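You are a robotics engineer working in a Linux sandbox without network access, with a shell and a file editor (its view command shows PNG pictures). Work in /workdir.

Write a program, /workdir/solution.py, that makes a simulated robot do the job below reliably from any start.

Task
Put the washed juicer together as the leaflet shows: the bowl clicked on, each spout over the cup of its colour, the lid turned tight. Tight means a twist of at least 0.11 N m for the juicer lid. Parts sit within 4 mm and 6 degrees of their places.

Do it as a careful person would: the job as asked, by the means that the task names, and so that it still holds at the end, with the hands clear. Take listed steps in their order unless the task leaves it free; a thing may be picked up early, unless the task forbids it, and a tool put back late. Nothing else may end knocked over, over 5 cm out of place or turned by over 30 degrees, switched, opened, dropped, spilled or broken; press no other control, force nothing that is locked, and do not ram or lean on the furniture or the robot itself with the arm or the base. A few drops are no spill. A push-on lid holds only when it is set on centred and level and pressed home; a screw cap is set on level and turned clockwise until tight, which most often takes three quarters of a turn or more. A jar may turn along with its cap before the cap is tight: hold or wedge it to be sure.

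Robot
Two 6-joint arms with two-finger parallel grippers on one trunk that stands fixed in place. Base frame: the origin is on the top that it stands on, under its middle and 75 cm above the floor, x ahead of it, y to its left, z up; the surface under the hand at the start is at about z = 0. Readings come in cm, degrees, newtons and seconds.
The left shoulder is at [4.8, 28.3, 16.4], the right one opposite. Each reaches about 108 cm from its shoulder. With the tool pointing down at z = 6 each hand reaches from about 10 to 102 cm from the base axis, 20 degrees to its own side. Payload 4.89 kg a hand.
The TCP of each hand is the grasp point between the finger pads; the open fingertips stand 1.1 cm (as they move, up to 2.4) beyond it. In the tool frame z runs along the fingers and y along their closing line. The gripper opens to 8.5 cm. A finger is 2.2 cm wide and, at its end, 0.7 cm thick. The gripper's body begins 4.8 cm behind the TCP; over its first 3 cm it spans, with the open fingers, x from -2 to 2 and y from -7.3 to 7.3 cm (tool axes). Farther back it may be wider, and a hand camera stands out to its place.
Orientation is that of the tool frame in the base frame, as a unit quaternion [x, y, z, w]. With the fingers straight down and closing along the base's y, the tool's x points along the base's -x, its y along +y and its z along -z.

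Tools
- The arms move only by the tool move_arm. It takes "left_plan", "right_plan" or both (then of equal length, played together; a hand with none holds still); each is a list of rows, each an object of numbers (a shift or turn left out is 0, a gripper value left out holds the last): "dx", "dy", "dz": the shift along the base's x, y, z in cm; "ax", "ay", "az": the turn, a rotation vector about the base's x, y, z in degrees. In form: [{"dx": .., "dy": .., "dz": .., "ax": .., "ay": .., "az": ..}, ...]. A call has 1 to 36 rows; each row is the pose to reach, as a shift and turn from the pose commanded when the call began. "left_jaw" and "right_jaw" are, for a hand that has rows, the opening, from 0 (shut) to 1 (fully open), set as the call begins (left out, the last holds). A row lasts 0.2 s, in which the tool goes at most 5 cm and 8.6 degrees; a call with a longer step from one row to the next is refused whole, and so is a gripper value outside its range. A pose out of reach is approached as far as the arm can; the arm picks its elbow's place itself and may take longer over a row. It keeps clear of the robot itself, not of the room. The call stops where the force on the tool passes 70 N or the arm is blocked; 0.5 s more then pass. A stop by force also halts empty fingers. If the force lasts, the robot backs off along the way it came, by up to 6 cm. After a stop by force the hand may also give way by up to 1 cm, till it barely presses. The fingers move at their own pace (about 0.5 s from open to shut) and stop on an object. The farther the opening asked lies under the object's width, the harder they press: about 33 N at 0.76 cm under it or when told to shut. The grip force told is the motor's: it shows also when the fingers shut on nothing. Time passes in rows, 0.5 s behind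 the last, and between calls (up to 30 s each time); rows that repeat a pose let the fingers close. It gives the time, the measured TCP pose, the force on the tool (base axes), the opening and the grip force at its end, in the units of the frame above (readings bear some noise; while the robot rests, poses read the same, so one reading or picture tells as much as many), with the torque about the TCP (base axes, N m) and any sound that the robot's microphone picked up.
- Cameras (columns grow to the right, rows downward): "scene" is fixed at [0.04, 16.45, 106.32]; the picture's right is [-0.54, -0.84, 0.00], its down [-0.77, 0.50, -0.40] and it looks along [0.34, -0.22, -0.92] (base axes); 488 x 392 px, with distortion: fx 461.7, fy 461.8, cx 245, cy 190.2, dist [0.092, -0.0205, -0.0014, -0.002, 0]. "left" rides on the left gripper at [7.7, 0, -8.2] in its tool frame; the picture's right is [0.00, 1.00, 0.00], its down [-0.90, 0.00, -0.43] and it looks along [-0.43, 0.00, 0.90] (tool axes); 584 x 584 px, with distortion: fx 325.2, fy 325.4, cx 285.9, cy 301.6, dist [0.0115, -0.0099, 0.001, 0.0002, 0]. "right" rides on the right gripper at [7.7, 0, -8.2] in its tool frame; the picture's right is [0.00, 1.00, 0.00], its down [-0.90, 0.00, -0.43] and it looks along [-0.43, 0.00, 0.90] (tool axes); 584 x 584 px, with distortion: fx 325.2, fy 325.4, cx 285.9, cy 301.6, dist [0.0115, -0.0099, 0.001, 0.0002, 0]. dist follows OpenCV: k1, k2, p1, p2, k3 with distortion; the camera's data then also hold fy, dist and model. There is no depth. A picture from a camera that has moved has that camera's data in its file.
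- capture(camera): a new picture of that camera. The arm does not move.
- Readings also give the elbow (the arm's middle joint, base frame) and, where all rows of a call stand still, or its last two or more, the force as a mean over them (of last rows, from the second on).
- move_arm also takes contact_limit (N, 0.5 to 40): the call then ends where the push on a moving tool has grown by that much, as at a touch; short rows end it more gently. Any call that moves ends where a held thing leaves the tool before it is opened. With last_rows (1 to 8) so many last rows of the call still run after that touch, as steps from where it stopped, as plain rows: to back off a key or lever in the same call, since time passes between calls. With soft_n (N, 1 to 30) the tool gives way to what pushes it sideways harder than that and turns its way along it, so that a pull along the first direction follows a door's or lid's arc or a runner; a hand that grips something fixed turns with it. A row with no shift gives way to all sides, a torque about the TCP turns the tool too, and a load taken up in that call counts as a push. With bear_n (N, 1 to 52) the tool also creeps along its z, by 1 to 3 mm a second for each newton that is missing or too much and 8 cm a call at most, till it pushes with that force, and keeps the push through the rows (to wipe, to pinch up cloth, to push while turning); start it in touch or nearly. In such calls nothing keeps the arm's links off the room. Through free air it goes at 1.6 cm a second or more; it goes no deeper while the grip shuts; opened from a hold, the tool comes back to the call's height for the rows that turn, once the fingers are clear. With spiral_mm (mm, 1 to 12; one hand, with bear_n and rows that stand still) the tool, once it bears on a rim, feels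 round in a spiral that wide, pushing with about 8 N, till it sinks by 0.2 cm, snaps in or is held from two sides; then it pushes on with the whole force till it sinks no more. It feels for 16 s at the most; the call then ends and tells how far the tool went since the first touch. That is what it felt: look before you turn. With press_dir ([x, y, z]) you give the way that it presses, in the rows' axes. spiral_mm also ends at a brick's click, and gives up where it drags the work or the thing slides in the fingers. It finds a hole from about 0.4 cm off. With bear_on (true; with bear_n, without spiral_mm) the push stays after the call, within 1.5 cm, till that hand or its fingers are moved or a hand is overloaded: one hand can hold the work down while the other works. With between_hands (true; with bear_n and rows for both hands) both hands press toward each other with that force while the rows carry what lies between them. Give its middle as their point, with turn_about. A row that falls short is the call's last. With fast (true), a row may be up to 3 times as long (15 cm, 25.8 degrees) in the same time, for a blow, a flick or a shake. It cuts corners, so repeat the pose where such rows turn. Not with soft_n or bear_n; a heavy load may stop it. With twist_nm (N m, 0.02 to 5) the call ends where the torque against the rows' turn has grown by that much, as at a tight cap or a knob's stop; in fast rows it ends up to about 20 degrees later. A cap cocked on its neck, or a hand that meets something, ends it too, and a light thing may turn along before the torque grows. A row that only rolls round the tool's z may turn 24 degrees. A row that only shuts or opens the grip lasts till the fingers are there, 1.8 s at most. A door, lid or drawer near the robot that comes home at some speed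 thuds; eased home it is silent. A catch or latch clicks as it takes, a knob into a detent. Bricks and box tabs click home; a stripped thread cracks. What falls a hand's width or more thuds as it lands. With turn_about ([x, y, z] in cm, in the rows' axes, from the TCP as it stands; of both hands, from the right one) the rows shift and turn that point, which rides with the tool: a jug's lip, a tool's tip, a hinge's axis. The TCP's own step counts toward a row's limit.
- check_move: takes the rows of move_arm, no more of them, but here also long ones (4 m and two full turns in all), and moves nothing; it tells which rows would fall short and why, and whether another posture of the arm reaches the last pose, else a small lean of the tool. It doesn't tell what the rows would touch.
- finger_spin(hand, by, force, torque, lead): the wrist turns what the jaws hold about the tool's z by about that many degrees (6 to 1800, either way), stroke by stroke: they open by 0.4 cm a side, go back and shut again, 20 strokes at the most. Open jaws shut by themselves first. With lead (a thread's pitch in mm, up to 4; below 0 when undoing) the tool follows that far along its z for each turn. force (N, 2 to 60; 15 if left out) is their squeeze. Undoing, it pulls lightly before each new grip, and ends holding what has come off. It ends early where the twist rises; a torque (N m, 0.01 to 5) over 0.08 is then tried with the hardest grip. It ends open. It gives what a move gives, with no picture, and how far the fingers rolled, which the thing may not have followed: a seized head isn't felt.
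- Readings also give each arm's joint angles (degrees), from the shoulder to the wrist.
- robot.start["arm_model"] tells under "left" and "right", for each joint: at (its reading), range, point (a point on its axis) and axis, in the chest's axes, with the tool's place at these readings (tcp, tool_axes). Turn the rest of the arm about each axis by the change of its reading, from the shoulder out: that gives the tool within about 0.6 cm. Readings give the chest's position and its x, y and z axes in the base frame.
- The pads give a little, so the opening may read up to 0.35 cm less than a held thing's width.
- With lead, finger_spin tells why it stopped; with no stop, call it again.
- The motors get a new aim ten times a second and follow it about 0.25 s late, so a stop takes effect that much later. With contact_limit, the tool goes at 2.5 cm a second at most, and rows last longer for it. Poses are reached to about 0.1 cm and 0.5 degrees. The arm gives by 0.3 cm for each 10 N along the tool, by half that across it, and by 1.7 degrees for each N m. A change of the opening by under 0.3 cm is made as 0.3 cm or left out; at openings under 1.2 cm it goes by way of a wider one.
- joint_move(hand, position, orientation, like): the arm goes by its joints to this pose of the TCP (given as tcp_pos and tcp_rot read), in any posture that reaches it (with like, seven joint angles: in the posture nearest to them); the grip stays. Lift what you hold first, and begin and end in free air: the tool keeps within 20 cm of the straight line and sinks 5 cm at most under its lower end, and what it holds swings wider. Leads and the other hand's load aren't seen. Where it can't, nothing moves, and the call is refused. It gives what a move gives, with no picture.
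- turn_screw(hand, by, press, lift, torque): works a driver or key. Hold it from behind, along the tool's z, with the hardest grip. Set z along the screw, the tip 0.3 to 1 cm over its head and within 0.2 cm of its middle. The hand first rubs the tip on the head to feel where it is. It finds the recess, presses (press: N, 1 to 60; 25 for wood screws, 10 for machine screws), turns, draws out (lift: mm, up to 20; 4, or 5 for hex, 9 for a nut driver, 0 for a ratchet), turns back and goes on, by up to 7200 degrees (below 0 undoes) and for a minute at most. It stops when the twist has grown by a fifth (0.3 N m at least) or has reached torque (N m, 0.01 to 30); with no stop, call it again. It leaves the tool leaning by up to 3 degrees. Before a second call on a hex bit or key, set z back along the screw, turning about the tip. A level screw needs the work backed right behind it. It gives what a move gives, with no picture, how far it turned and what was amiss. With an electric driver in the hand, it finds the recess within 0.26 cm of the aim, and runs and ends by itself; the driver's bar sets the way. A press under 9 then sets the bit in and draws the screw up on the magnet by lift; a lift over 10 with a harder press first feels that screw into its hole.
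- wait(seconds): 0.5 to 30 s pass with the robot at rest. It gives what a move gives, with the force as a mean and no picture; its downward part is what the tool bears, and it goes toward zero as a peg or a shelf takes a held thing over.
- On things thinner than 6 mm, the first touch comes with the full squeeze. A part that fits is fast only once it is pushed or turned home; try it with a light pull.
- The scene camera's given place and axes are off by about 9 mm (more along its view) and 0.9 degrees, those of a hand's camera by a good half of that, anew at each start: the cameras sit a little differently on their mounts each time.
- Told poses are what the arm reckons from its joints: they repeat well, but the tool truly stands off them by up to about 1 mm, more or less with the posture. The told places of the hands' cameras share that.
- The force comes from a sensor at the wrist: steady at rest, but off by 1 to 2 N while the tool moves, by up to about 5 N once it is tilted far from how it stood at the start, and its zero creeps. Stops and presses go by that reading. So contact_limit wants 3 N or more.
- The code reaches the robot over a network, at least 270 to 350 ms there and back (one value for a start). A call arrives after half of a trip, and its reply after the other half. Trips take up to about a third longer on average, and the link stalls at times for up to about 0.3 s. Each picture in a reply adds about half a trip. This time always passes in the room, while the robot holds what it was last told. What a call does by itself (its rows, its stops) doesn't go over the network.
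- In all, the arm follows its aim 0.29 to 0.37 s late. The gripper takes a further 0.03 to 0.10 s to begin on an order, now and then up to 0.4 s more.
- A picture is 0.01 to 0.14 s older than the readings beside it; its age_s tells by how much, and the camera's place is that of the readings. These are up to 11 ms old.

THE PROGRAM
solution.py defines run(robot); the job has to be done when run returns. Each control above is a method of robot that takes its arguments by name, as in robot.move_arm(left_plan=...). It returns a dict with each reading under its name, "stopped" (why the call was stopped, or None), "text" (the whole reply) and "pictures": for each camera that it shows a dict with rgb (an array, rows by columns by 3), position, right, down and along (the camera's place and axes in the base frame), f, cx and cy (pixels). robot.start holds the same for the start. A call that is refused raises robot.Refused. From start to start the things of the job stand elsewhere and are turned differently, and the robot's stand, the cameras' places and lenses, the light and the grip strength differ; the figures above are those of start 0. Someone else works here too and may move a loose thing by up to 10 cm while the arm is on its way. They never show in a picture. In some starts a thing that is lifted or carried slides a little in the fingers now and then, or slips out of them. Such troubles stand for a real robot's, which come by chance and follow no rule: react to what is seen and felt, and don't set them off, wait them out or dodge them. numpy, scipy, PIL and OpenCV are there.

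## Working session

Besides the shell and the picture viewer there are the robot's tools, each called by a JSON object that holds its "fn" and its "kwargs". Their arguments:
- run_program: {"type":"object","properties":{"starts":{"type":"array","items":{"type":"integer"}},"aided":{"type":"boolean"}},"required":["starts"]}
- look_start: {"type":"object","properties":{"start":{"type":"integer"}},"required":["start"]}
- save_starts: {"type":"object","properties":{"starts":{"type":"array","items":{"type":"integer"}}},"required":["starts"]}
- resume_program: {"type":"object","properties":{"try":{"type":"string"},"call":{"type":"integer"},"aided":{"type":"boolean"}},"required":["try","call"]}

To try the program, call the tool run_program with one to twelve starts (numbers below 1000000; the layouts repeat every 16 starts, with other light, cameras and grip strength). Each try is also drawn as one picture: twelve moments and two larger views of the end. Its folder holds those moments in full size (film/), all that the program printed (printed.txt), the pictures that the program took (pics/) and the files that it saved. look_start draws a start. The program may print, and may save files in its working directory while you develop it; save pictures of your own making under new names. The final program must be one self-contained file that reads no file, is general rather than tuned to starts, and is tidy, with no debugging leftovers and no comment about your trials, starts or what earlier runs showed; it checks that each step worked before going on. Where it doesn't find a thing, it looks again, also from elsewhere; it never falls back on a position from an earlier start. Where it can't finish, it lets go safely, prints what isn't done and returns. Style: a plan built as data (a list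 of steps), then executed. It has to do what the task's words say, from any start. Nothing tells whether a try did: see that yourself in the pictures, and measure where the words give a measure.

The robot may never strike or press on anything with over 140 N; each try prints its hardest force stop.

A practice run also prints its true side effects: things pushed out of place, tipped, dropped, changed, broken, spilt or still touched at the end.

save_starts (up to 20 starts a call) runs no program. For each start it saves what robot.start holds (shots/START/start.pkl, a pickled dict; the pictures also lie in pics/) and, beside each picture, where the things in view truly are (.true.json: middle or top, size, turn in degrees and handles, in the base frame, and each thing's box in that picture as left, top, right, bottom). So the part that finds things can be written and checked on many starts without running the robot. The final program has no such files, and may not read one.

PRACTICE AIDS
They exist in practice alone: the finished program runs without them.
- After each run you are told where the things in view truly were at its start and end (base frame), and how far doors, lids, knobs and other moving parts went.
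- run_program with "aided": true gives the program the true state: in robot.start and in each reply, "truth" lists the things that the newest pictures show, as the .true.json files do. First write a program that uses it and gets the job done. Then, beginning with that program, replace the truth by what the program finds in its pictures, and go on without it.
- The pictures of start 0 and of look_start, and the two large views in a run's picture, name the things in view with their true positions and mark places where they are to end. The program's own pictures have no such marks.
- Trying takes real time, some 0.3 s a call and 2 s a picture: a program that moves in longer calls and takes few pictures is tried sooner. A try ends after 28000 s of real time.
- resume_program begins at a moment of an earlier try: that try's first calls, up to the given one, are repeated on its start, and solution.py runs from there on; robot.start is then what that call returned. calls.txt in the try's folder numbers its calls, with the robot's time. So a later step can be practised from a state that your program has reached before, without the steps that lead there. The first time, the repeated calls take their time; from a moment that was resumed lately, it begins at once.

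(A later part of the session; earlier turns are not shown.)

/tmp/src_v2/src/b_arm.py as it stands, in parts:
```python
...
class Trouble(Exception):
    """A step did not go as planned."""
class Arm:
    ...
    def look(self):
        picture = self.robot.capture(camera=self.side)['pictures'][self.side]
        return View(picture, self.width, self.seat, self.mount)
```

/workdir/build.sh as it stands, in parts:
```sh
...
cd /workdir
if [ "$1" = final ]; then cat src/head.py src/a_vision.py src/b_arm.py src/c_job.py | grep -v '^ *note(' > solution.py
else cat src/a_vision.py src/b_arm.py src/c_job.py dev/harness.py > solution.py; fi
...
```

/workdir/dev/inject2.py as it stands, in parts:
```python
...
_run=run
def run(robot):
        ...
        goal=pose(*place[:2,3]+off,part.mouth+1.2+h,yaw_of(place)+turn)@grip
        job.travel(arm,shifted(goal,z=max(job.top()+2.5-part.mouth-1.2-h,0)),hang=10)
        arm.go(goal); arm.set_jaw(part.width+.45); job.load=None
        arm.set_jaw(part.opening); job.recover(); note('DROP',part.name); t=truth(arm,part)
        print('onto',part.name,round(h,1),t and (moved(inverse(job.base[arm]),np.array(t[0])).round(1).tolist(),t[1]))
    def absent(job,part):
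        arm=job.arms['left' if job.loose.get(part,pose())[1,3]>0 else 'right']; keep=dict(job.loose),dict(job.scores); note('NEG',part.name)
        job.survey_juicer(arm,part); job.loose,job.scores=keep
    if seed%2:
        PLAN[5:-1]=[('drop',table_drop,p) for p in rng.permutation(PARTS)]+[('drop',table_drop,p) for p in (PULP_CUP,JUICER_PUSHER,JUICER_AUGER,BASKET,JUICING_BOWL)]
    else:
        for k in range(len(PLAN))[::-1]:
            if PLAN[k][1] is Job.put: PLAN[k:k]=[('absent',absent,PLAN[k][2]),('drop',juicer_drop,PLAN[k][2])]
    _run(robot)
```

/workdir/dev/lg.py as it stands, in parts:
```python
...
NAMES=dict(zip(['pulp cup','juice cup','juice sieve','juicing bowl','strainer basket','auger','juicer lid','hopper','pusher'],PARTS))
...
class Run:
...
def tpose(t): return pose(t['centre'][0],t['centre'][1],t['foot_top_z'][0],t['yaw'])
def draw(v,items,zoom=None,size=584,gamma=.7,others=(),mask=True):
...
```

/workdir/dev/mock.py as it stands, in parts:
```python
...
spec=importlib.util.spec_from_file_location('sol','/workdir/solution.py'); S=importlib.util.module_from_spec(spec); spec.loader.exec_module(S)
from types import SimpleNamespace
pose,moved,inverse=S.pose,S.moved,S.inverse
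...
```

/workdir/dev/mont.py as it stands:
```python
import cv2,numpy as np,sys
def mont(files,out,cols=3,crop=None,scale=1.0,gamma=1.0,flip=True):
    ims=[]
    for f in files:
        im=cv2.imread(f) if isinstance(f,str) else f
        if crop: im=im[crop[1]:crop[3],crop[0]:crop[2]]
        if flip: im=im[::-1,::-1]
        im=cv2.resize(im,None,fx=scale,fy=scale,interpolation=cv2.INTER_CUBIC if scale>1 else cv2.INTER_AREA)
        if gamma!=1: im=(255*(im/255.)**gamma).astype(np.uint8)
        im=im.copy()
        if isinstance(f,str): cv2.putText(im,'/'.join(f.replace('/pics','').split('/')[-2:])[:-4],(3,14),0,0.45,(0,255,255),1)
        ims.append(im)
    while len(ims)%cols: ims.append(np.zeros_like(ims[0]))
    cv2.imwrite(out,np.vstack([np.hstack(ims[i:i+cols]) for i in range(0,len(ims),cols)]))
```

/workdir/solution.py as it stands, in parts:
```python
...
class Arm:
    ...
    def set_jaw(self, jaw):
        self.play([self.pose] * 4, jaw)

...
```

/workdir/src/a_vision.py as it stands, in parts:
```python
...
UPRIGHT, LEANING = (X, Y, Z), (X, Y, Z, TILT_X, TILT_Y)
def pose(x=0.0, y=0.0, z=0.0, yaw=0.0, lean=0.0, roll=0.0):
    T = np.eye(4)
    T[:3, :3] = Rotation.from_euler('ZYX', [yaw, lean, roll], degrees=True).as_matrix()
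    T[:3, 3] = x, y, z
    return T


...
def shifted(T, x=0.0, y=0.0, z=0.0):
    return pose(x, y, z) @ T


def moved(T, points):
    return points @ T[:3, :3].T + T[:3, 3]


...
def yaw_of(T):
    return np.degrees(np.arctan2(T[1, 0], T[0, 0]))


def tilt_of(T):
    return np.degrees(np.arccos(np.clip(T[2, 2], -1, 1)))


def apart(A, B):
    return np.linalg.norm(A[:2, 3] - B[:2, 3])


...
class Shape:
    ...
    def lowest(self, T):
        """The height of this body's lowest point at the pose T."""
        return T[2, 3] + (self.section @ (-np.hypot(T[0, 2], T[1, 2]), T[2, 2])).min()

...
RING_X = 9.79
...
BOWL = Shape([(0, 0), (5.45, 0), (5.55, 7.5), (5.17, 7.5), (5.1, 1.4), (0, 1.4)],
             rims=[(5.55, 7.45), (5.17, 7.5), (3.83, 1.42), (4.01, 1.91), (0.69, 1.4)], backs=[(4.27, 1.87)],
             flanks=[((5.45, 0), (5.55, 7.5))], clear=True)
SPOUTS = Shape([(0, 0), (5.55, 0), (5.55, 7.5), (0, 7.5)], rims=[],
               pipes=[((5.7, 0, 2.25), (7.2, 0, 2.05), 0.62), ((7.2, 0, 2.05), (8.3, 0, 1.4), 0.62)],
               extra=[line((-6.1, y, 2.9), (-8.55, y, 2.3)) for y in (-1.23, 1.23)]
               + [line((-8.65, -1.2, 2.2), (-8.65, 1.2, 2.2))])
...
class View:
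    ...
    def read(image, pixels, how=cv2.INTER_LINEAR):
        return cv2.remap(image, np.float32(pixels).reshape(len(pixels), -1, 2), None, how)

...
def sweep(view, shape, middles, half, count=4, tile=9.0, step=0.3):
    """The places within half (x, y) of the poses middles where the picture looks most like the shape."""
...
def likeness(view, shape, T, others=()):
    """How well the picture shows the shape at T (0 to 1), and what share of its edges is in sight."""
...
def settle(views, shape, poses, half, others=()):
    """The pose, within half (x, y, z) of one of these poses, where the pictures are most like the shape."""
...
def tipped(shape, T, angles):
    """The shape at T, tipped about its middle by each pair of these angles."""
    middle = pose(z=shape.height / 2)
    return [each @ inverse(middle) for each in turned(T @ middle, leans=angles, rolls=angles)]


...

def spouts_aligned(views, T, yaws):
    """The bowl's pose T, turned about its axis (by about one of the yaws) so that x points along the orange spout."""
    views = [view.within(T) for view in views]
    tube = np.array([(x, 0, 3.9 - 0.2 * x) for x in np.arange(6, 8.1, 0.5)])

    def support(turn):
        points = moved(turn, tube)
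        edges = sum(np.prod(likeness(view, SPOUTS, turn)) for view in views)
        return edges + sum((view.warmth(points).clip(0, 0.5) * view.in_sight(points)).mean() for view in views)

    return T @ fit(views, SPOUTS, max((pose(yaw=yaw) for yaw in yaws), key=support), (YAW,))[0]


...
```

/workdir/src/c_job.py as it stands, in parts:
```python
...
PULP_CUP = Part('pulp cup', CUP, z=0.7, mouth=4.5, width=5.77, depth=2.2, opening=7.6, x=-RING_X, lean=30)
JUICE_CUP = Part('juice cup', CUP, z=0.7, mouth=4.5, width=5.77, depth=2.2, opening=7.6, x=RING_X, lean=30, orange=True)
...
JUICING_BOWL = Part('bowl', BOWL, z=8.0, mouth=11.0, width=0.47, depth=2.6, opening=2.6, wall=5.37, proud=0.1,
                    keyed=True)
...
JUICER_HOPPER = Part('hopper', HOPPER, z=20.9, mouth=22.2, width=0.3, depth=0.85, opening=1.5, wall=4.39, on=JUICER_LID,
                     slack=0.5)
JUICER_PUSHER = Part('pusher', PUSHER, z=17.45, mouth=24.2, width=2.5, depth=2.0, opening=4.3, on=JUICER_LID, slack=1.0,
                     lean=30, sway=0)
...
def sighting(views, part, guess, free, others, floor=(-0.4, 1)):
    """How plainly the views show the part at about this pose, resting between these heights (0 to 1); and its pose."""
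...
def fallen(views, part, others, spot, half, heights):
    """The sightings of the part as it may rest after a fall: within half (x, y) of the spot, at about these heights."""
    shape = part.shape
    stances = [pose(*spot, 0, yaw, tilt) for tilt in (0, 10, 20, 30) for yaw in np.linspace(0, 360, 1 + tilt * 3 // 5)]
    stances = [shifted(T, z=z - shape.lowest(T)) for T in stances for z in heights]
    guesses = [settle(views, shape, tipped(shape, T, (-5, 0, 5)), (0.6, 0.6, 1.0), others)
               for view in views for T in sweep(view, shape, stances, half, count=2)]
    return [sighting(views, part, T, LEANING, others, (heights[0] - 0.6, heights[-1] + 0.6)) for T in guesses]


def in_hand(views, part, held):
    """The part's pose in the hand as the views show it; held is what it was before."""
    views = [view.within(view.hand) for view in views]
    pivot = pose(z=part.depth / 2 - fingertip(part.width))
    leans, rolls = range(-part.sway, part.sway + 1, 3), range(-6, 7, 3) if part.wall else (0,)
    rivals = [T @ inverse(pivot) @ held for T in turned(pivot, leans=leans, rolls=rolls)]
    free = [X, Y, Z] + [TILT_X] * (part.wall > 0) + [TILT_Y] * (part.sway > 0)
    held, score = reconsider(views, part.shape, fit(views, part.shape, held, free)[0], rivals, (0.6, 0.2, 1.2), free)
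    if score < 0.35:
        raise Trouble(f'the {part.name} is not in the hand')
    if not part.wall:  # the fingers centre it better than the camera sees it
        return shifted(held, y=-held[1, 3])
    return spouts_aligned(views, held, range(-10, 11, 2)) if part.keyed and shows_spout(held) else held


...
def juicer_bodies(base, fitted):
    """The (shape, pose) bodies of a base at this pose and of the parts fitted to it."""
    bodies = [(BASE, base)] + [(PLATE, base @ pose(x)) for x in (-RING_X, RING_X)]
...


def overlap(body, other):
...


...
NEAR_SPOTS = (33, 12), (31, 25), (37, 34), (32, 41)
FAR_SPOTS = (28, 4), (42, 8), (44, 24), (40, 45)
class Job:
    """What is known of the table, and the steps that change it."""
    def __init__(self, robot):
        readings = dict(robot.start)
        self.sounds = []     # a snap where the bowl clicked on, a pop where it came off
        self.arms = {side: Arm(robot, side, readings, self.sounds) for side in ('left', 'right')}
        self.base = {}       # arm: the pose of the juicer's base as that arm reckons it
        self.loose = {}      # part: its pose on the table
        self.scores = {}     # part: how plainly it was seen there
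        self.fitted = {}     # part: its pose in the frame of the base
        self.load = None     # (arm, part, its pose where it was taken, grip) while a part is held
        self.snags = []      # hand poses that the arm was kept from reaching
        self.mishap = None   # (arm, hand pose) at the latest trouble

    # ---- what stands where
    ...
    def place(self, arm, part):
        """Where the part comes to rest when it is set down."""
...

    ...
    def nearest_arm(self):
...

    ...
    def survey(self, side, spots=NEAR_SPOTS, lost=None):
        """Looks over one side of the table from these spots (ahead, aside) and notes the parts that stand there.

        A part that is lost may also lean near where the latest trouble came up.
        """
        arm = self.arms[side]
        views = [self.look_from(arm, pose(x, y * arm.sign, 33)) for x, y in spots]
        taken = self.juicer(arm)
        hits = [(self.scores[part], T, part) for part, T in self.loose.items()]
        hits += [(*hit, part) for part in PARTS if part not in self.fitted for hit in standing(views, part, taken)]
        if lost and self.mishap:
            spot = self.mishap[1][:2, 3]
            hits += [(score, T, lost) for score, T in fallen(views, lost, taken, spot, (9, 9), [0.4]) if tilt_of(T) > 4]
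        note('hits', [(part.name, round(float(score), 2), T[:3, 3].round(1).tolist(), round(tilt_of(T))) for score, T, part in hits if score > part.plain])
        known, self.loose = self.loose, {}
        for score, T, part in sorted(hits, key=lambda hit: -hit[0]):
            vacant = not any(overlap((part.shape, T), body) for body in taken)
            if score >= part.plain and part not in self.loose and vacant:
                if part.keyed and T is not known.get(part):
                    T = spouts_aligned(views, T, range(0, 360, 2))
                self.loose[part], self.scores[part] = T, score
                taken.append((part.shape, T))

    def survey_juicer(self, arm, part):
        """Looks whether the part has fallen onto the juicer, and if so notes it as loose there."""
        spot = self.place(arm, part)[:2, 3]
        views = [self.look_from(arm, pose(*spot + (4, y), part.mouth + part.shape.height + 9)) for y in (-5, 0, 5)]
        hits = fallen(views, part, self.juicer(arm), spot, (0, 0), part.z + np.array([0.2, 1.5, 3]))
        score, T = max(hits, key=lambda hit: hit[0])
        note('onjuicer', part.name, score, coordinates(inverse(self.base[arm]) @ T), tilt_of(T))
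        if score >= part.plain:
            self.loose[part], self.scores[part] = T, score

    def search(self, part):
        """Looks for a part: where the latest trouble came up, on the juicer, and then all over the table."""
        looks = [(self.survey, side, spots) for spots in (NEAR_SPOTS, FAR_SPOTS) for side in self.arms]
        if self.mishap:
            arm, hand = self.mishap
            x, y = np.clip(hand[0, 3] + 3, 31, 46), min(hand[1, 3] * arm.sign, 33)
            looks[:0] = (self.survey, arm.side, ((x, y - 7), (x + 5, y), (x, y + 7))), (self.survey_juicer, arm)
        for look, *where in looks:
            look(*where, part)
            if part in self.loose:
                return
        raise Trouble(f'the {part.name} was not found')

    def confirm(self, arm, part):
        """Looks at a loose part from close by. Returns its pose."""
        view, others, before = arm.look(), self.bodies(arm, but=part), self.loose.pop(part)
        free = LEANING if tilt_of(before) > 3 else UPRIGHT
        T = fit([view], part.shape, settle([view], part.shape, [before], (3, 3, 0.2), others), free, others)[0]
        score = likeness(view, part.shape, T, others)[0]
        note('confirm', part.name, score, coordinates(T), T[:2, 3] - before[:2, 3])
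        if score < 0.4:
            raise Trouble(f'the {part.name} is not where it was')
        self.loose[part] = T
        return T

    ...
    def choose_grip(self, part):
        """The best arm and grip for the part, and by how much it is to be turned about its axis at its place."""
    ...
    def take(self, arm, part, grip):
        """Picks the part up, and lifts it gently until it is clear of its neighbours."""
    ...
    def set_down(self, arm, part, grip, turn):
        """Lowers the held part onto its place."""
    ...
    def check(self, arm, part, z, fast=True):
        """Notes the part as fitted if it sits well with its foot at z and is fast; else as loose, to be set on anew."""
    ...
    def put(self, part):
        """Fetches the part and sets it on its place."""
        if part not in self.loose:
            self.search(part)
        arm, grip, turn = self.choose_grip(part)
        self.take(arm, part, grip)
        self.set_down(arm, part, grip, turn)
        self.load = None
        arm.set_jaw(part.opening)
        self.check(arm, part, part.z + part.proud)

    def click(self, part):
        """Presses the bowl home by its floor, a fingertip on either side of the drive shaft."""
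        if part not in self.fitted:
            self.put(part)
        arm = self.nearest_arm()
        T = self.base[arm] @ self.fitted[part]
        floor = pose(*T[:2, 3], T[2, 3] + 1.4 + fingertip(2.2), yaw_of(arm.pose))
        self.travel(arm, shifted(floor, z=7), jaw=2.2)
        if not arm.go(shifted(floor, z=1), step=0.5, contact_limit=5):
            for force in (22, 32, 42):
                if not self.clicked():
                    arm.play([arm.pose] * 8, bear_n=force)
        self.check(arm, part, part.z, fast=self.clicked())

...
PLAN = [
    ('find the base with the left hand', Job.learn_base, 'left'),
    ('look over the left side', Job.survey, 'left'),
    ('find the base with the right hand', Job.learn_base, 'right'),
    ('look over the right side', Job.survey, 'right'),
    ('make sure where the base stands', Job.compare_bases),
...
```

```bash
cd /workdir; python3 - <<'E'
p='src/c_job.py'; s=open(p).read()
s=s.replace('''        if score >= part.plain:
            self.loose[part], self.scores[part] = T, score
''','''        if score > 0.6:
            self.loose[part], self.scores[part] = spouts_aligned(views, T) if part.keyed else T, score
''')
s=s.replace("spouts_aligned(views, T, range(0, 360, 2))","spouts_aligned(views, T)")
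s=s.replace('''            self.load = None
            if apart(T, self.place(arm, part)) < 2:  # on the juicer, where no search of the table would find it
                self.loose[part] = T
''','''            self.load = None
''')
old=s[s.index("        arm, grip, turn = self.choose_grip(part)\n        self.take"):s.index("    def click(")]
new='''        T = self.loose[part]
        if part.screwed and apart(T, self.place(self.nearest_arm(), part)) < 0.5 and tilt_of(T) < 4:
            del self.loose[part]  # a lid that lies on its thread can't be lifted
        else:
            arm, grip, turn = self.choose_grip(part)
            self.take(arm, part, grip)
            self.set_down(arm, part, grip, turn)
            self.load = None
            arm.set_jaw(part.opening)
        self.check(self.nearest_arm(), part, part.z + part.proud)

'''
s=s.replace(old,new)
open(p,'w').write(s)
p='src/a_vision.py'; s=open(p).read()
s=s.replace("def spouts_aligned(views, T, yaws):","def spouts_aligned(views, T, yaws=range(0, 360, 2)):")
open(p,'w').write(s)
p='dev/inject2.py'; s=open(p).read()
s=s.replace("    if seed%2:\n","    if seed%2:\n        Job.place=lambda s,arm,part:pose(*s.loose[part][:3,3],yaw_of(s.loose[part]))\n")
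s=s.replace("[('absent',absent,PLAN[k][2]),('drop',juicer_drop,PLAN[k][2])]","[('absent',absent,PLAN[k][2])]*(PLAN[k][2].z>14)+[('drop',juicer_drop,PLAN[k][2])]*(PLAN[k][2].z>7)")
s=s.replace("    _run(robot)","    PLAN[:]=[(s[0][:8],*s[1:]) for s in PLAN]\n    _run(robot)")
open(p,'w').write(s)
E
./build.sh; timeout 300 python3 dev/mock.py 3 | head -3; cat dev/inject2.py >> solution.py; python3 -m py_compile solution.py; sed -i 's/^from types import SimpleNamespace/&/' dev/mock.py; timeout 250 python3 dev/mock.py 3 2>&1 | head -20
```

```text
1239 solution.py
The juicer is put together.
robot s 468 cpu 28
   pulp cup [-9.790e+00  6.000e-02  7.000e-01  8.793e+01  0.000e+00  0.000e+00]
drop sieve 9 None 0
drop bowl 3 None 0
drop auger 12 None 0
drop pulp cup 6 None 0
drop strainer basket 11 None 0
drop lid 9 None 0
drop pusher 13 None 0
drop hopper 11 None 0
drop juice cup 13 None 19
drop pulp cup 7 None 0
drop pusher 13 None 0
drop auger 4 None 0
drop strainer basket 7 None 0
drop bowl 13 None 0
Not done: the bowl has come unclicked.
robot s 501 cpu 137
   pulp cup [-5.9 38.8  0.4 88.   0.   0. ]
   juice cup [   9.91   21.7     0.4  -129.      0.      0.  ]
   sieve [ 3.2 37.1  0.4 88.   0.   0. ]
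   bowl [ -3.29 -28.2    0.4   89.     0.     0.  ]
```

{"fn": "run_program", "kwargs": {"starts": [0,1,3,5,8,14], "aided": true}}

```text
start 0: the program ran to its end; ended at 670 s after 351 calls; force stops 0; side effects: none; picture: runs/035_start0/film.png
truly, at the start (base frame, cm): juicer base middle [33.4, -3.9, 5.5], turned 9.0 degrees; juice cup middle [26.4, -24.6, 3.4], turned 61.0 degrees; pulp cup middle [45.8, -39.1, 3.4], turned -90.0 degrees; juice sieve middle [36.6, -37.6, 1.4], turned -90.0 degrees; hopper middle [30.3, 32.1, 2.1], turned -15.0 degrees; strainer basket middle [24.3, -38.7, 4.1], turned 40.0 degrees; auger middle [32.4, 20.7, 4.1], turned -93.0 degrees; pusher middle [23.4, 22.5, 4.4], turned -93.0 degrees; juicing bowl middle [43.7, 27.6, 4.2], turned -93.0 degrees; juicer lid middle [43.1, -24.8, 4.2], turned -90.0 degrees; square bowl middle [54.1, 52.7, 17.1], turned -78.0 degrees; square bowl middle [62.8, 35.2, 2.2], turned -113.0 degrees; teal tray middle [35.2, 28.0, 0.6], turned -93.0 degrees; juicer leaflet middle [61.8, -29.7, 13.3], turned -90.0 degrees; wire rack middle [59.2, 59.9, 8.6], turned -90.0 degrees; blue tray middle [34.8, -30.6, 0.6], turned -90.0 degrees
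truly, at the end (base frame, cm): juicer base middle [33.4, -3.9, 5.5], turned 9.0 degrees; juice cup middle [26.4, -24.8, 3.4], turned 62.0 degrees; pulp cup middle [45.8, -39.7, 3.4], turned -90.0 degrees; juice sieve middle [36.6, -37.7, 1.4], turned -90.0 degrees; hopper middle [30.4, 31.6, 2.1], turned -13.0 degrees; strainer basket middle [24.6, -36.2, 4.1], turned 48.0 degrees; auger middle [32.1, 20.5, 4.1], turned -94.0 degrees; pusher middle [23.3, 22.3, 4.4], turned -102.0 degrees; juicing bowl middle [45.0, 24.4, 4.2], turned -93.0 degrees; juicer lid middle [43.2, -25.0, 4.2], turned -89.0 degrees; square bowl middle [54.1, 52.7, 17.1], turned -78.0 degrees; blue tray middle [34.8, -30.6, 0.6], turned -90.0 degrees; teal tray middle [35.2, 28.0, 0.6], turned -93.0 degrees; wire rack middle [59.2, 59.9, 8.6], turned -90.0 degrees; juicer leaflet middle [61.8, -29.7, 13.3], turned -90.0 degrees; square bowl middle [63.1, 65.4, 17.1], turned -81.0 degrees
drop bowl 7 0 0
drop sieve 6 0 0
drop hopper 3 0 0
drop pulp cup 7 0 0
drop auger 4 0 0
drop strainer basket 7 0 0
drop lid 4 0 0
drop pusher 6 0 0
drop juice cup 8 0 0
drop pulp cup 9 0 0
drop pusher 11 0 0
drop auger 4 0 0
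drop strainer basket 5 0 0
drop bowl 10 0 0
Not done: the bowl has come unclicked.

start 1: the program ran to its end; ended at 649 s after 332 calls; force stops 0; side effects: none; picture: runs/035_start1/film.png
truly, at the start (base frame, cm): juicer base middle [38.1, 1.5, 5.5], turned -161.0 degrees; juice cup middle [31.2, -25.1, 3.4], turned 98.0 degrees; pulp cup middle [45.8, -39.1, 3.4], turned -90.0 degrees; juice sieve middle [36.0, -39.7, 1.4], turned 135.0 degrees; hopper middle [23.0, 32.9, 2.1], turned 70.0 degrees; strainer basket middle [25.4, -37.4, 4.1], turned -90.0 degrees; auger middle [32.3, 19.9, 4.1], turned -90.0 degrees; pusher middle [23.3, 21.4, 4.4], turned -90.0 degrees; juicing bowl middle [45.3, 30.6, 4.2], turned 75.0 degrees; juicer lid middle [43.1, -24.8, 4.2], turned -90.0 degrees; square bowl middle [53.9, 52.4, 17.1], turned -80.0 degrees; wire rack middle [59.3, 59.5, 8.6], turned -92.0 degrees; square bowl middle [63.4, 64.8, 17.1], turned -83.0 degrees; square bowl middle [53.9, 65.4, 17.2], turned -98.0 degrees; square bowl middle [63.5, 35.1, 2.2], turned -72.0 degrees; juicer leaflet middle [61.6, -32.1, 13.3], turned -90.0 degrees
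truly, at the end (base frame, cm): juicer base middle [38.1, 1.5, 5.5], turned -161.0 degrees; juice cup middle [31.1, -25.2, 3.4], turned 103.0 degrees; pulp cup middle [45.6, -39.3, 3.4], turned -89.0 degrees; juice sieve middle [36.1, -39.7, 1.4], turned 135.0 degrees; hopper middle [23.2, 32.3, 2.1], turned 69.0 degrees; strainer basket middle [25.5, -36.4, 4.1], turned -88.0 degrees; auger middle [32.2, 19.8, 4.1], turned -91.0 degrees; pusher middle [21.5, 16.6, 2.5], turned -24.0 degrees; juicing bowl middle [46.2, 29.5, 4.2], turned 65.0 degrees; juicer lid middle [43.1, -24.8, 4.2], turned -89.0 degrees; square bowl middle [53.9, 52.4, 17.1], turned -80.0 degrees; square bowl middle [53.9, 65.4, 17.2], turned -98.0 degrees; blue tray middle [34.8, -30.6, 0.6], turned -90.0 degrees; teal tray middle [34.8, 27.4, 0.6], turned -90.0 degrees; wire rack middle [59.3, 59.5, 8.6], turned -92.0 degrees; juicer leaflet middle [61.6, -32.1, 13.3], turned -90.0 degrees
drop lid 8 0 0
drop pulp cup 4 0 0
drop sieve 11 0 0
drop auger 5 0 0
drop bowl 6 0 0
drop pusher 7 0 0
drop juice cup 6 0 0
drop strainer basket 8 0 0
drop hopper 13 0 0
drop pulp cup 5 0 0
drop pusher 11 84 lost
T the auger did not come up
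T the strainer basket did not come up
drop bowl 4 0 0
Not done: the bowl has come unclicked.

start 3: the program ran to its end; ended at 681 s after 352 calls; force stops 0; side effects: juicer auger was dropped, not set down; juicer bowl was dropped, not set down; juicer strainer was dropped, not set down; picture: runs/035_start3/film.png
truly, at the start (base frame, cm): juicer base middle [39.5, -0.6, 5.5], turned -180.0 degrees; juice cup middle [29.6, -22.3, 3.4], turned 51.0 degrees; pulp cup middle [45.4, -39.4, 3.4], turned -92.0 degrees; juice sieve middle [36.3, -37.7, 1.4], turned -92.0 degrees; hopper middle [22.2, 35.2, 2.1], turned -82.0 degrees; strainer basket middle [25.4, -35.8, 4.1], turned 84.0 degrees; auger middle [31.7, 20.3, 4.1], turned -91.0 degrees; pusher middle [22.8, 22.0, 4.4], turned -91.0 degrees; juicing bowl middle [42.8, 27.6, 4.2], turned -91.0 degrees; juicer lid middle [43.2, -25.1, 4.2], turned -92.0 degrees; square bowl middle [52.8, 53.1, 17.1], turned -81.0 degrees; wire rack middle [58.3, 60.0, 8.6], turned -93.0 degrees; square bowl middle [53.1, 66.2, 17.2], turned -99.0 degrees; square bowl middle [61.2, 31.5, 2.2], turned -100.0 degrees; square bowl middle [62.5, 65.3, 17.1], turned -85.0 degrees; juicer leaflet middle [61.8, -31.6, 13.3], turned -90.0 degrees
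truly, at the end (base frame, cm): juicer base middle [39.5, -0.6, 5.5], turned -180.0 degrees; juice cup middle [29.7, -22.4, 3.4], turned 43.0 degrees; pulp cup middle [45.3, -39.4, 3.4], turned -95.0 degrees; juice sieve middle [36.3, -37.6, 1.4], turned -93.0 degrees; hopper middle [22.3, 34.6, 2.1], turned -83.0 degrees; strainer basket middle [26.4, -33.5, 4.1], turned 81.0 degrees; auger middle [31.8, 20.1, 4.1], turned -92.0 degrees; pusher middle [22.7, 21.5, 4.4], turned -93.0 degrees; juicing bowl middle [44.1, 25.6, 4.2], turned -98.0 degrees; juicer lid middle [43.1, -25.1, 4.2], turned -92.0 degrees; square bowl middle [52.8, 53.1, 17.1], turned -81.0 degrees; blue tray middle [34.7, -30.6, 0.6], turned -92.0 degrees; teal tray middle [34.3, 27.8, 0.6], turned -91.0 degrees; wire rack middle [58.3, 60.0, 8.6], turned -93.0 degrees; juicer leaflet middle [61.8, -31.6, 13.3], turned -90.0 degrees; square bowl middle [62.5, 65.3, 17.1], turned -85.0 degrees
drop sieve 9 0 0
drop bowl 3 0 0
drop auger 12 0 0
drop pulp cup 6 0 0
drop strainer basket 11 0 0
drop lid 9 0 0
drop pusher 13 0 0
drop hopper 11 0 0
drop juice cup 13 0 0
drop pulp cup 7 0 0
drop pusher 13 0 0
drop auger 4 0 0
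drop strainer basket 7 0 0
drop bowl 13 0 0
Not done: the bowl has come unclicked.

start 5: the program ran to its end; ended at 689 s after 356 calls; force stops 0; side effects: none; picture: runs/035_start5/film.png
truly, at the start (base frame, cm): juicer base middle [27.7, 8.9, 5.5], turned 177.0 degrees; juice cup middle [19.3, -3.7, 3.0], turned 175.0 degrees; pulp cup middle [41.4, -26.8, 3.4], turned -116.0 degrees; juice sieve middle [31.6, -27.6, 1.4], turned -90.0 degrees; hopper middle [24.7, 44.3, 2.1], turned 1.0 degrees; strainer basket middle [20.4, -27.4, 4.1], turned -90.0 degrees; auger middle [27.3, 29.9, 4.1], turned -90.0 degrees; pusher middle [18.3, 31.4, 4.4], turned -90.0 degrees; juicing bowl middle [38.3, 37.3, 4.2], turned -90.0 degrees; juicer lid middle [38.1, -14.8, 4.2], turned -90.0 degrees; square bowl middle [47.6, 61.9, 17.1], turned -79.0 degrees; teal tray middle [29.8, 37.4, 0.6], turned -90.0 degrees; juicer leaflet middle [56.6, -22.3, 13.3], turned -90.0 degrees; square bowl middle [57.4, 39.4, 2.2], turned -114.0 degrees; wire rack middle [52.8, 69.0, 8.6], turned -91.0 degrees; square bowl middle [47.4, 74.9, 17.2], turned -97.0 degrees
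truly, at the end (base frame, cm): juicer base middle [27.7, 8.9, 5.5], turned 177.0 degrees; juice cup middle [19.3, -2.7, 3.0], turned 171.0 degrees; pulp cup middle [41.3, -26.9, 3.4], turned -108.0 degrees; juice sieve middle [31.6, -27.6, 1.4], turned -90.0 degrees; hopper middle [24.8, 44.0, 2.1], turned -1.0 degrees; strainer basket middle [21.0, -24.8, 4.1], turned -92.0 degrees; auger middle [27.3, 30.0, 4.1], turned -97.0 degrees; juicing bowl middle [39.8, 35.9, 4.2], turned -101.0 degrees; juicer lid middle [38.1, -14.8, 4.2], turned -90.0 degrees; square bowl middle [47.6, 61.9, 17.1], turned -79.0 degrees; teal tray middle [29.8, 37.4, 0.6], turned -90.0 degrees; juicer leaflet middle [56.6, -22.3, 13.3], turned -90.0 degrees; blue tray middle [29.8, -20.6, 0.6], turned -90.0 degrees; wire rack middle [52.8, 69.0, 8.6], turned -91.0 degrees; square bowl middle [57.4, 39.4, 2.2], turned -114.0 degrees
drop strainer basket 12 0 0
drop auger 4 0 0
drop pulp cup 12 0 0
drop hopper 5 0 0
drop lid 13 0 0
drop bowl 9 0 0
drop juice cup 8 0 0
drop pusher 11 0 0
drop sieve 7 0 0
drop pulp cup 12 0 0
drop pusher 8 0 0
drop auger 4 0 0
drop strainer basket 9 0 0
drop bowl 5 0 0
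Not done: the bowl has come unclicked.

start 8: the program ran to its end; ended at 902 s after 467 calls; force stops 0; side effects: none; picture: runs/035_start8/film.png
truly, at the start (base frame, cm): juicer base middle [39.5, -6.2, 5.5], turned -93.0 degrees; juice cup middle [28.5, -30.3, 3.4], turned 126.0 degrees; pulp cup middle [45.8, -44.1, 3.4], turned -90.0 degrees; juice sieve middle [36.6, -42.6, 1.4], turned -90.0 degrees; hopper middle [30.0, 32.1, 2.1], turned -67.0 degrees; strainer basket middle [25.4, -42.4, 4.1], turned -90.0 degrees; auger middle [32.3, 14.9, 4.1], turned -90.0 degrees; pusher middle [23.3, 16.4, 4.4], turned -90.0 degrees; juicing bowl middle [45.4, 22.3, 4.2], turned 100.0 degrees; juicer lid middle [43.1, -29.8, 4.2], turned -90.0 degrees; square bowl middle [53.6, 47.2, 17.1], turned -75.0 degrees; juicer leaflet middle [61.8, -36.6, 13.3], turned -90.0 degrees; square bowl middle [62.7, 28.2, 2.2], turned -129.0 degrees; wire rack middle [58.3, 54.7, 8.6], turned -87.0 degrees; square bowl middle [62.0, 60.3, 17.1], turned -78.0 degrees; teal tray middle [34.8, 22.4, 0.6], turned -90.0 degrees
truly, at the end (base frame, cm): juicer base middle [39.5, -6.2, 5.5], turned -93.0 degrees; juice cup middle [38.9, -15.9, 3.7], turned -162.0 degrees; pulp cup middle [40.0, 3.5, 3.7], turned -18.0 degrees; juice sieve middle [38.8, -15.9, 6.8], turned -33.0 degrees; hopper middle [39.5, -6.1, 22.5], turned -78.0 degrees; pusher middle [39.4, -6.2, 21.4], turned -96.0 degrees; juicing bowl middle [39.4, -6.2, 11.8], turned -93.0 degrees; juicer lid middle [39.5, -6.2, 18.5], turned 87.0 degrees; square bowl middle [53.6, 47.2, 17.1], turned -75.0 degrees; blue tray middle [34.8, -35.6, 0.6], turned -90.0 degrees; wire rack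 middle [58.3, 54.7, 8.6], turned -87.0 degrees; juicer leaflet middle [61.8, -36.6, 13.3], turned -90.0 degrees; teal tray middle [34.8, 22.4, 0.6], turned -90.0 degrees
onto bowl 0.1 ([-0.1, 0.1, 11.9], 0)
onto strainer basket 0.4 ([-0.3, 0.3, 13.4], 5)
onto auger 1.9 ([-0.2, 0.1, 13.1], 0)
onto lid 1.9 ([-0.1, 0.1, 18.8], 0)
Trouble: the hopper is not where it was.
onto hopper 0.9 ([1.0, 0.0, 23.2], 24)
onto pusher 2.0 ([-0.1, 0.1, 21.4], 0)
The juicer is put together.

start 14: the program ran to its end; ended at 984 s after 519 calls; force stops 0; side effects: none; picture: runs/035_start14/film.png
truly, at the start (base frame, cm): juicer base middle [35.2, -2.7, 5.5], turned 2.0 degrees; juice cup middle [29.4, -21.2, 3.4], turned 43.0 degrees; pulp cup middle [45.8, -34.1, 3.4], turned -90.0 degrees; juice sieve middle [36.6, -32.6, 1.4], turned -90.0 degrees; hopper middle [23.1, 42.2, 2.1], turned -87.0 degrees; strainer basket middle [25.4, -32.4, 4.1], turned -90.0 degrees; auger middle [32.3, 24.9, 4.1], turned -90.0 degrees; pusher middle [23.3, 26.4, 4.4], turned -90.0 degrees; juicing bowl middle [43.3, 32.3, 4.2], turned -90.0 degrees; juicer lid middle [43.1, -19.8, 4.2], turned -90.0 degrees; square bowl middle [47.3, 57.1, 17.1], turned -72.0 degrees; juicer leaflet middle [61.8, -26.6, 13.3], turned -90.0 degrees; wire rack middle [51.6, 64.9, 8.6], turned -84.0 degrees; square bowl middle [45.4, 70.0, 17.2], turned -90.0 degrees; square bowl middle [54.9, 70.7, 17.1], turned -75.0 degrees; square bowl middle [65.9, 40.4, 2.2], turned -89.0 degrees
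truly, at the end (base frame, cm): juicer base middle [35.2, -2.7, 5.5], turned 2.0 degrees; juice cup middle [44.9, -2.2, 3.7], turned 27.0 degrees; pulp cup middle [25.3, -2.9, 3.7], turned -88.0 degrees; juice sieve middle [45.0, -2.2, 6.8], turned -87.0 degrees; hopper middle [35.1, -2.7, 22.5], turned -49.0 degrees; pusher middle [35.0, -2.6, 21.4], turned -78.0 degrees; juicing bowl middle [35.2, -2.7, 11.8], turned 2.0 degrees; juicer lid middle [35.2, -2.7, 18.5], turned 93.0 degrees; square bowl middle [47.3, 57.1, 17.1], turned -72.0 degrees; square bowl middle [45.4, 70.0, 17.2], turned -90.0 degrees; teal tray middle [34.8, 32.4, 0.6], turned -90.0 degrees; wire rack middle [51.6, 64.9, 8.6], turned -84.0 degrees; blue tray middle [34.8, -25.6, 0.6], turned -90.0 degrees; square bowl middle [54.9, 70.7, 17.1], turned -75.0 degrees; juicer leaflet middle [61.8, -26.6, 13.3], turned -90.0 degrees
onto bowl 0.3 ([0.1, 0.0, 11.9], 0)
Trouble: the bowl slips in the fingers.
onto strainer basket 0.2 ([0.2, 0.0, 13.4], 5)
Trouble: the strainer basket did not come up.
onto auger 0.5 ([0.1, 0.0, 13.1], 0)
onto lid 0.8 ([0.0, -0.1, 18.8], 0)
onto hopper 0.8 ([-6.6, -29.8, 2.1], 0)
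onto pusher 1.6 ([0.0, 0.2, 21.4], 0)
The juicer is put together.
```

```bash
cd /workdir; python3 - <<'E'
p='src/c_job.py'; s=open(p).read()
old=s[s.index("    stances = [pose(*spot, 0, yaw, tilt)"):s.index("def in_hand(")]
new='''    stances = [pose(*spot, 0, yaw, tilt) for tilt in range(0, 41, 10)
               for yaw in np.linspace(0, 360, max(tilt * 3 // 5, 1), endpoint=False)]
    stances = [shifted(T, z=z - shape.lowest(T)) for T in stances for z in heights]
    guesses = [settle(views, shape, tipped(shape, T, (-5, 0, 5)), (0.6, 0.6, 1.0), others)
               for view in views for T in sweep(view, shape, stances, half, count=2)]
    return [sighting(views, part, T, LEANING, others, (heights[0] - 0.9, heights[-1] + 0.6)) for T in guesses]


'''
s=s.replace(old,new)
s=s.replace("part.z + np.array([0.2, 1.5, 3])","part.z + np.array([0, 1.5, 3])")
open(p,'w').write(s)
E
grep -E "NEG|onjuicer|DROP" runs/035_start{8,14}/trace.txt | cut -d: -f2 | tr -s ' ' | awk '/onjuicer/{print $3,$4,$5=="" ? "" : $5, $NF; next}{printf "%s ",$2}' | cut -c1-60
cd dev; cat > t52.py <<'E'
from lg import *
R=Run('024_start64'); views=[R.view(i) for i in (120,122,124)]
base=R.base['left']; others=juicer_bodies(base,{PULP_CUP:pose(-RING_X,0,.7),JUICE_CUP:pose(RING_X,0,.7)})
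t=time.time(); H=fallen(views,JUICING_BOWL,others,np.array([38.9,19.1]),(9,9),[.4]); print(time.time()-t)
for s,T in H: print(round(s,2),moved(T,np.array([0,0,3.75])),round(tilt_of(T)))
s,T=max(H,key=lambda h:h[0]); T=spouts_aligned(views,T)
mont([draw(v,[(BOWL,T),(SPOUTS,T)],zoom=2.0,size=450) for v in views],'/tmp/b64.png',cols=3)
E
python3 t52.py
```

```text
DROP bowl 0.78 [ 0.23
DROP strainer basket 0.86 4.68
DROP auger 0.68 [-6.000e-02 0.98
NEG lid 0.32 [ 13.78
DROP lid 0.76 [ 0.21
NEG hopper 0.27 [ 24.75
DROP hopper 0.78 [ 24.54
NEG pusher 0.58 [ 15.83
DROP pusher 0.71 [-0.1 0.81
DROP bowl 0.81 [-0.02 0.21
bowl 0.89 [ 0.11
DROP strainer basket 0.89 4.64
strainer basket 0.9 5.04
DROP auger 0.69 [ 1.04
NEG lid 0.34 [ 25.12
DROP lid 0.79 [ 0.02
NEG hopper 0.0 [ 22.56
DROP NEG pusher 0.59 [ 13.36
DROP pusher 0.71 [-0.05 0.5
7.73984169960022
0.0 [29.73 31.01  6.63] 17
0.39 [37.32 24.99  6.29] 43
0.0 [29.83 31.46  6.19] 7
0.39 [37.32 24.99  6.29] 43
0.39 [37.32 24.99  6.29] 43
0.0 [30.32 32.    6.09] 6
```

View /tmp/b64.png

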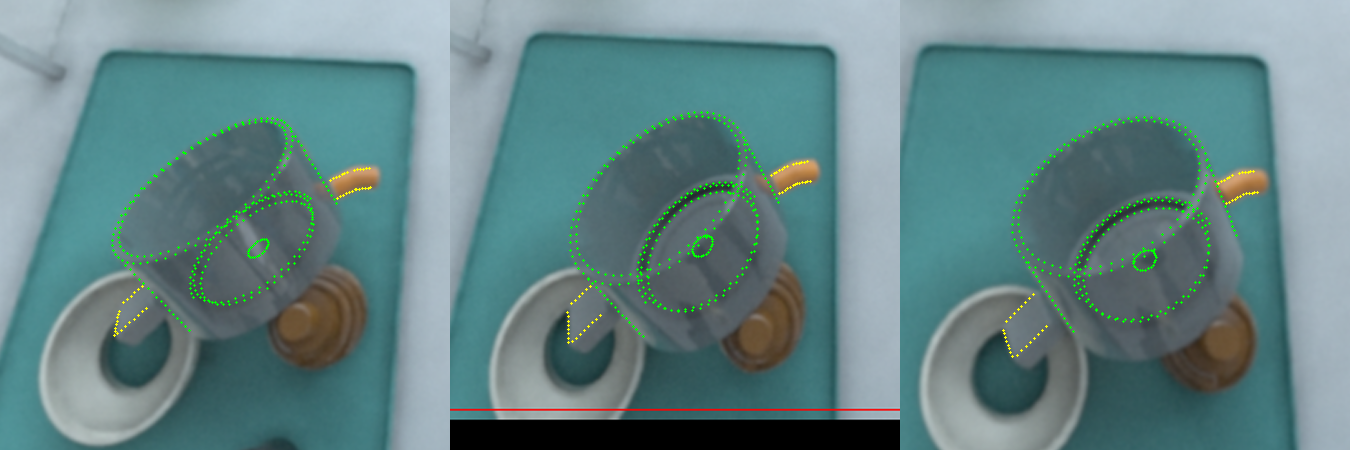

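```bash
cd /workdir; python3 - <<'E'
p='src/c_job.py'; s=open(p).read()
s=s.replace("        if score > 0.6:\n            self.loose[part], self.scores[part] = spouts","        if score > 0.62:\n            self.loose[part], self.scores[part] = spouts")
old=s[s.index('    def search(self, part):'):s.index('    def confirm(')]
new='''    def search(self, part):
        """Looks for a part, first where the latest trouble came up, then everywhere else."""
        looks = [(self.survey, side, spots) for spots in (NEAR_SPOTS, FAR_SPOTS) for side in self.arms]
        if self.mishap:
            arm, hand = self.mishap
            x, y = np.clip(hand[0, 3] + 3, 31, 46), min(hand[1, 3] * arm.sign, 33)
            looks.insert(0, (self.survey, arm.side, ((x, y - 7), (x + 5, y), (x, y + 7))))
            looks.insert(0 if apart(hand, self.place(arm, part)) < 10 else len(looks), (self.survey_juicer, arm))
        for look, *where in looks:
            look(*where, part)
            if part in self.loose:
                return
        raise Trouble(f'the {part.name} was not found')

'''
s=s.replace(old,new)
open(p,'w').write(s)
E
cd dev; cat > t53.py <<'E'
import os; os.environ['OMP_NUM_THREADS']='1'
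from lg import *
cv2.setNumThreads(1)
rng=np.random.default_rng(int(sys.argv[1]))
for d in sys.argv[2:]:
    R=Run(d); marks=[i for i,L in R.notes.items() if any(l.startswith('DROP') for l in L)]
    for m in marks:
        views=[R.view(i) for i in [c for c in R.caps if c>m][:3]]; tr={}
        for v in views: tr.update(v.truth)
        here=[(NAMES[n].shape,tpose(t)) for n,t in tr.items() if n in NAMES]; base=R.base[views[0].side]; taken=juicer_bodies(base,{})
        away=[p for n,p in NAMES.items() if n not in tr]; p=away[rng.integers(len(away))]
        spot=views[1].hand[:2,3]-(8,0)
        H=[(round(s,2),round(tilt_of(T))) for s,T in fallen(views,p,taken,spot,(9,9),[.4]) if tilt_of(T)>4 and not any(overlap((p.shape,T),b) for b in here+taken)]
        print(p.name,max(H,default=None),'FALSE' if H and max(H)[0]>=p.plain else '',flush=True)
    del R
E
(timeout 500 python3 t53.py 1 035_start0 035_start1 > /tmp/a.txt &  timeout 500 python3 t53.py 2 035_start3 035_start5 > /tmp/b.txt; wait); cat /tmp/a.txt /tmp/b.txt | sed 's/np.float64//' | sort | paste -sd';' | fold -w 220
```

```text
Traceback (most recent call last):
  File "/workdir/dev/t53.py", line 11, in <module>
    away=[p for n,p in NAMES.items() if n not in tr]; p=away[rng.integers(len(away))]
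                                                             ~~~~~~~~~~~~^^^^^^^^^^^
  File "numpy/random/_generator.pyx", line 677, in numpy.random._generator.Generator.integers
  File "numpy/random/_bounded_integers.pyx", line 1334, in numpy.random._bounded_integers._rand_int64
ValueError: high <= 0
Traceback (most recent call last):
  File "/workdir/dev/t53.py", line 11, in <module>
    away=[p for n,p in NAMES.items() if n not in tr]; p=away[rng.integers(len(away))]
                                                             ~~~~~~~~~~~~^^^^^^^^^^^
  File "numpy/random/_generator.pyx", line 677, in numpy.random._generator.Generator.integers
  File "numpy/random/_bounded_integers.pyx", line 1334, in numpy.random._bounded_integers._rand_int64
ValueError: high <= 0
```

```bash
cd /workdir/dev; sed -i "s/away=\[p for n,p in NAMES.items() if n not in tr\]/away=[p for n,p in NAMES.items() if n not in tr or abs(tr[n]['centre'][1]-views[1].hand[1,3])>30]/" t53.py
(timeout 500 python3 t53.py 1 035_start0 035_start1 > /tmp/a.txt &  timeout 500 python3 t53.py 2 035_start3 035_start5 > /tmp/b.txt; wait); cat /tmp/a.txt /tmp/b.txt | sed 's/np.float64//' | sort | paste -sd';' | fold -w 220
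```

```text
auger (0.0, 30) ;auger (0.0, 34) ;auger (0.0, 35) ;auger None ;auger None ;auger None ;auger None ;auger None ;auger None ;bowl None ;bowl None ;bowl None ;bowl None ;hopper ((0.47), 46) FALSE;hopper ((0.49), 47) FALSE;h
opper ((0.49), 50) FALSE;hopper None ;hopper None ;hopper None ;juice cup None ;juice cup None ;juice cup None ;lid None ;lid None ;lid None ;lid None ;lid None ;lid None ;lid None ;pulp cup None ;pulp cup None ;pulp cup
 None ;pulp cup None ;pulp cup None ;pulp cup None ;pulp cup None ;pusher ((0.6), 26) FALSE;pusher None ;pusher None ;pusher None ;pusher None ;pusher None ;pusher None ;pusher None ;sieve None ;sieve None ;sieve None ;s
ieve None ;sieve None ;sieve None ;strainer basket None ;strainer basket None ;strainer basket None ;strainer basket None 
```

```bash
cd /workdir/dev; python3 - <<'E'
s=open('t53.py').read()
s=s.replace("H=[(round(s,2),round(tilt_of(T))) for","H=[(round(s,2),round(tilt_of(T)),k,T) for k,(s,T) in enumerate(")
s=s.replace("enumerate( s,T in fallen(views,p,taken,spot,(9,9),[.4])","enumerate(fallen(views,p,taken,spot,(9,9),[.4]))")
s=s.replace("        spot=","        if p not in (JUICER_HOPPER,JUICER_PUSHER): continue\n        spot=")
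s=s.replace("        print(p.name,max(H,default=None),'FALSE' if H and max(H)[0]>=p.plain else '',flush=True)","""        if H and max(H)[0]>=p.plain:
            T=max(H)[3]; print(d,m,p.name,max(H)[:2],T[:3,3],[np.round(likeness(v,p.shape,T,taken),2) for v in views]); cv2.imwrite(f'/tmp/fp_{d}_{m}.png',draw(views[1],[(p.shape,T)],zoom=3,size=350))""")
open('t54.py','w').write(s)
E
rm -f /tmp/fp_*; (timeout 500 python3 t54.py 1 035_start0 035_start1 &  timeout 500 python3 t54.py 2 035_start3 035_start5; wait); python3 -c "
from mont import *; import glob
mont([cv2.imread(f) for f in sorted(glob.glob('/tmp/fp_*.png'))],'/tmp/fps.png',cols=4)"
```

```text
035_start0 122 pusher (np.float64(0.6), 26) [ 55.78 -43.2    1.51] [array([0.73, 1.  ]), array([0.79, 1.  ]), array([0.73, 1.  ])]
035_start1 253 hopper (np.float64(0.47), 46) [ 52.25 -42.76   2.31] [array([0.53, 1.  ]), array([0.6, 1. ]), array([0.53, 1.  ])]
035_start3 257 hopper (np.float64(0.49), 47) [ 52.32 -42.17   2.45] [array([0.52, 1.  ]), array([0.61, 1.  ]), array([0.56, 1.  ])]
035_start5 101 hopper (np.float64(0.49), 50) [ 47.28 -33.07   2.35] [array([0.54, 1.  ]), array([0.6, 1. ]), array([0.55, 1.  ])]
```

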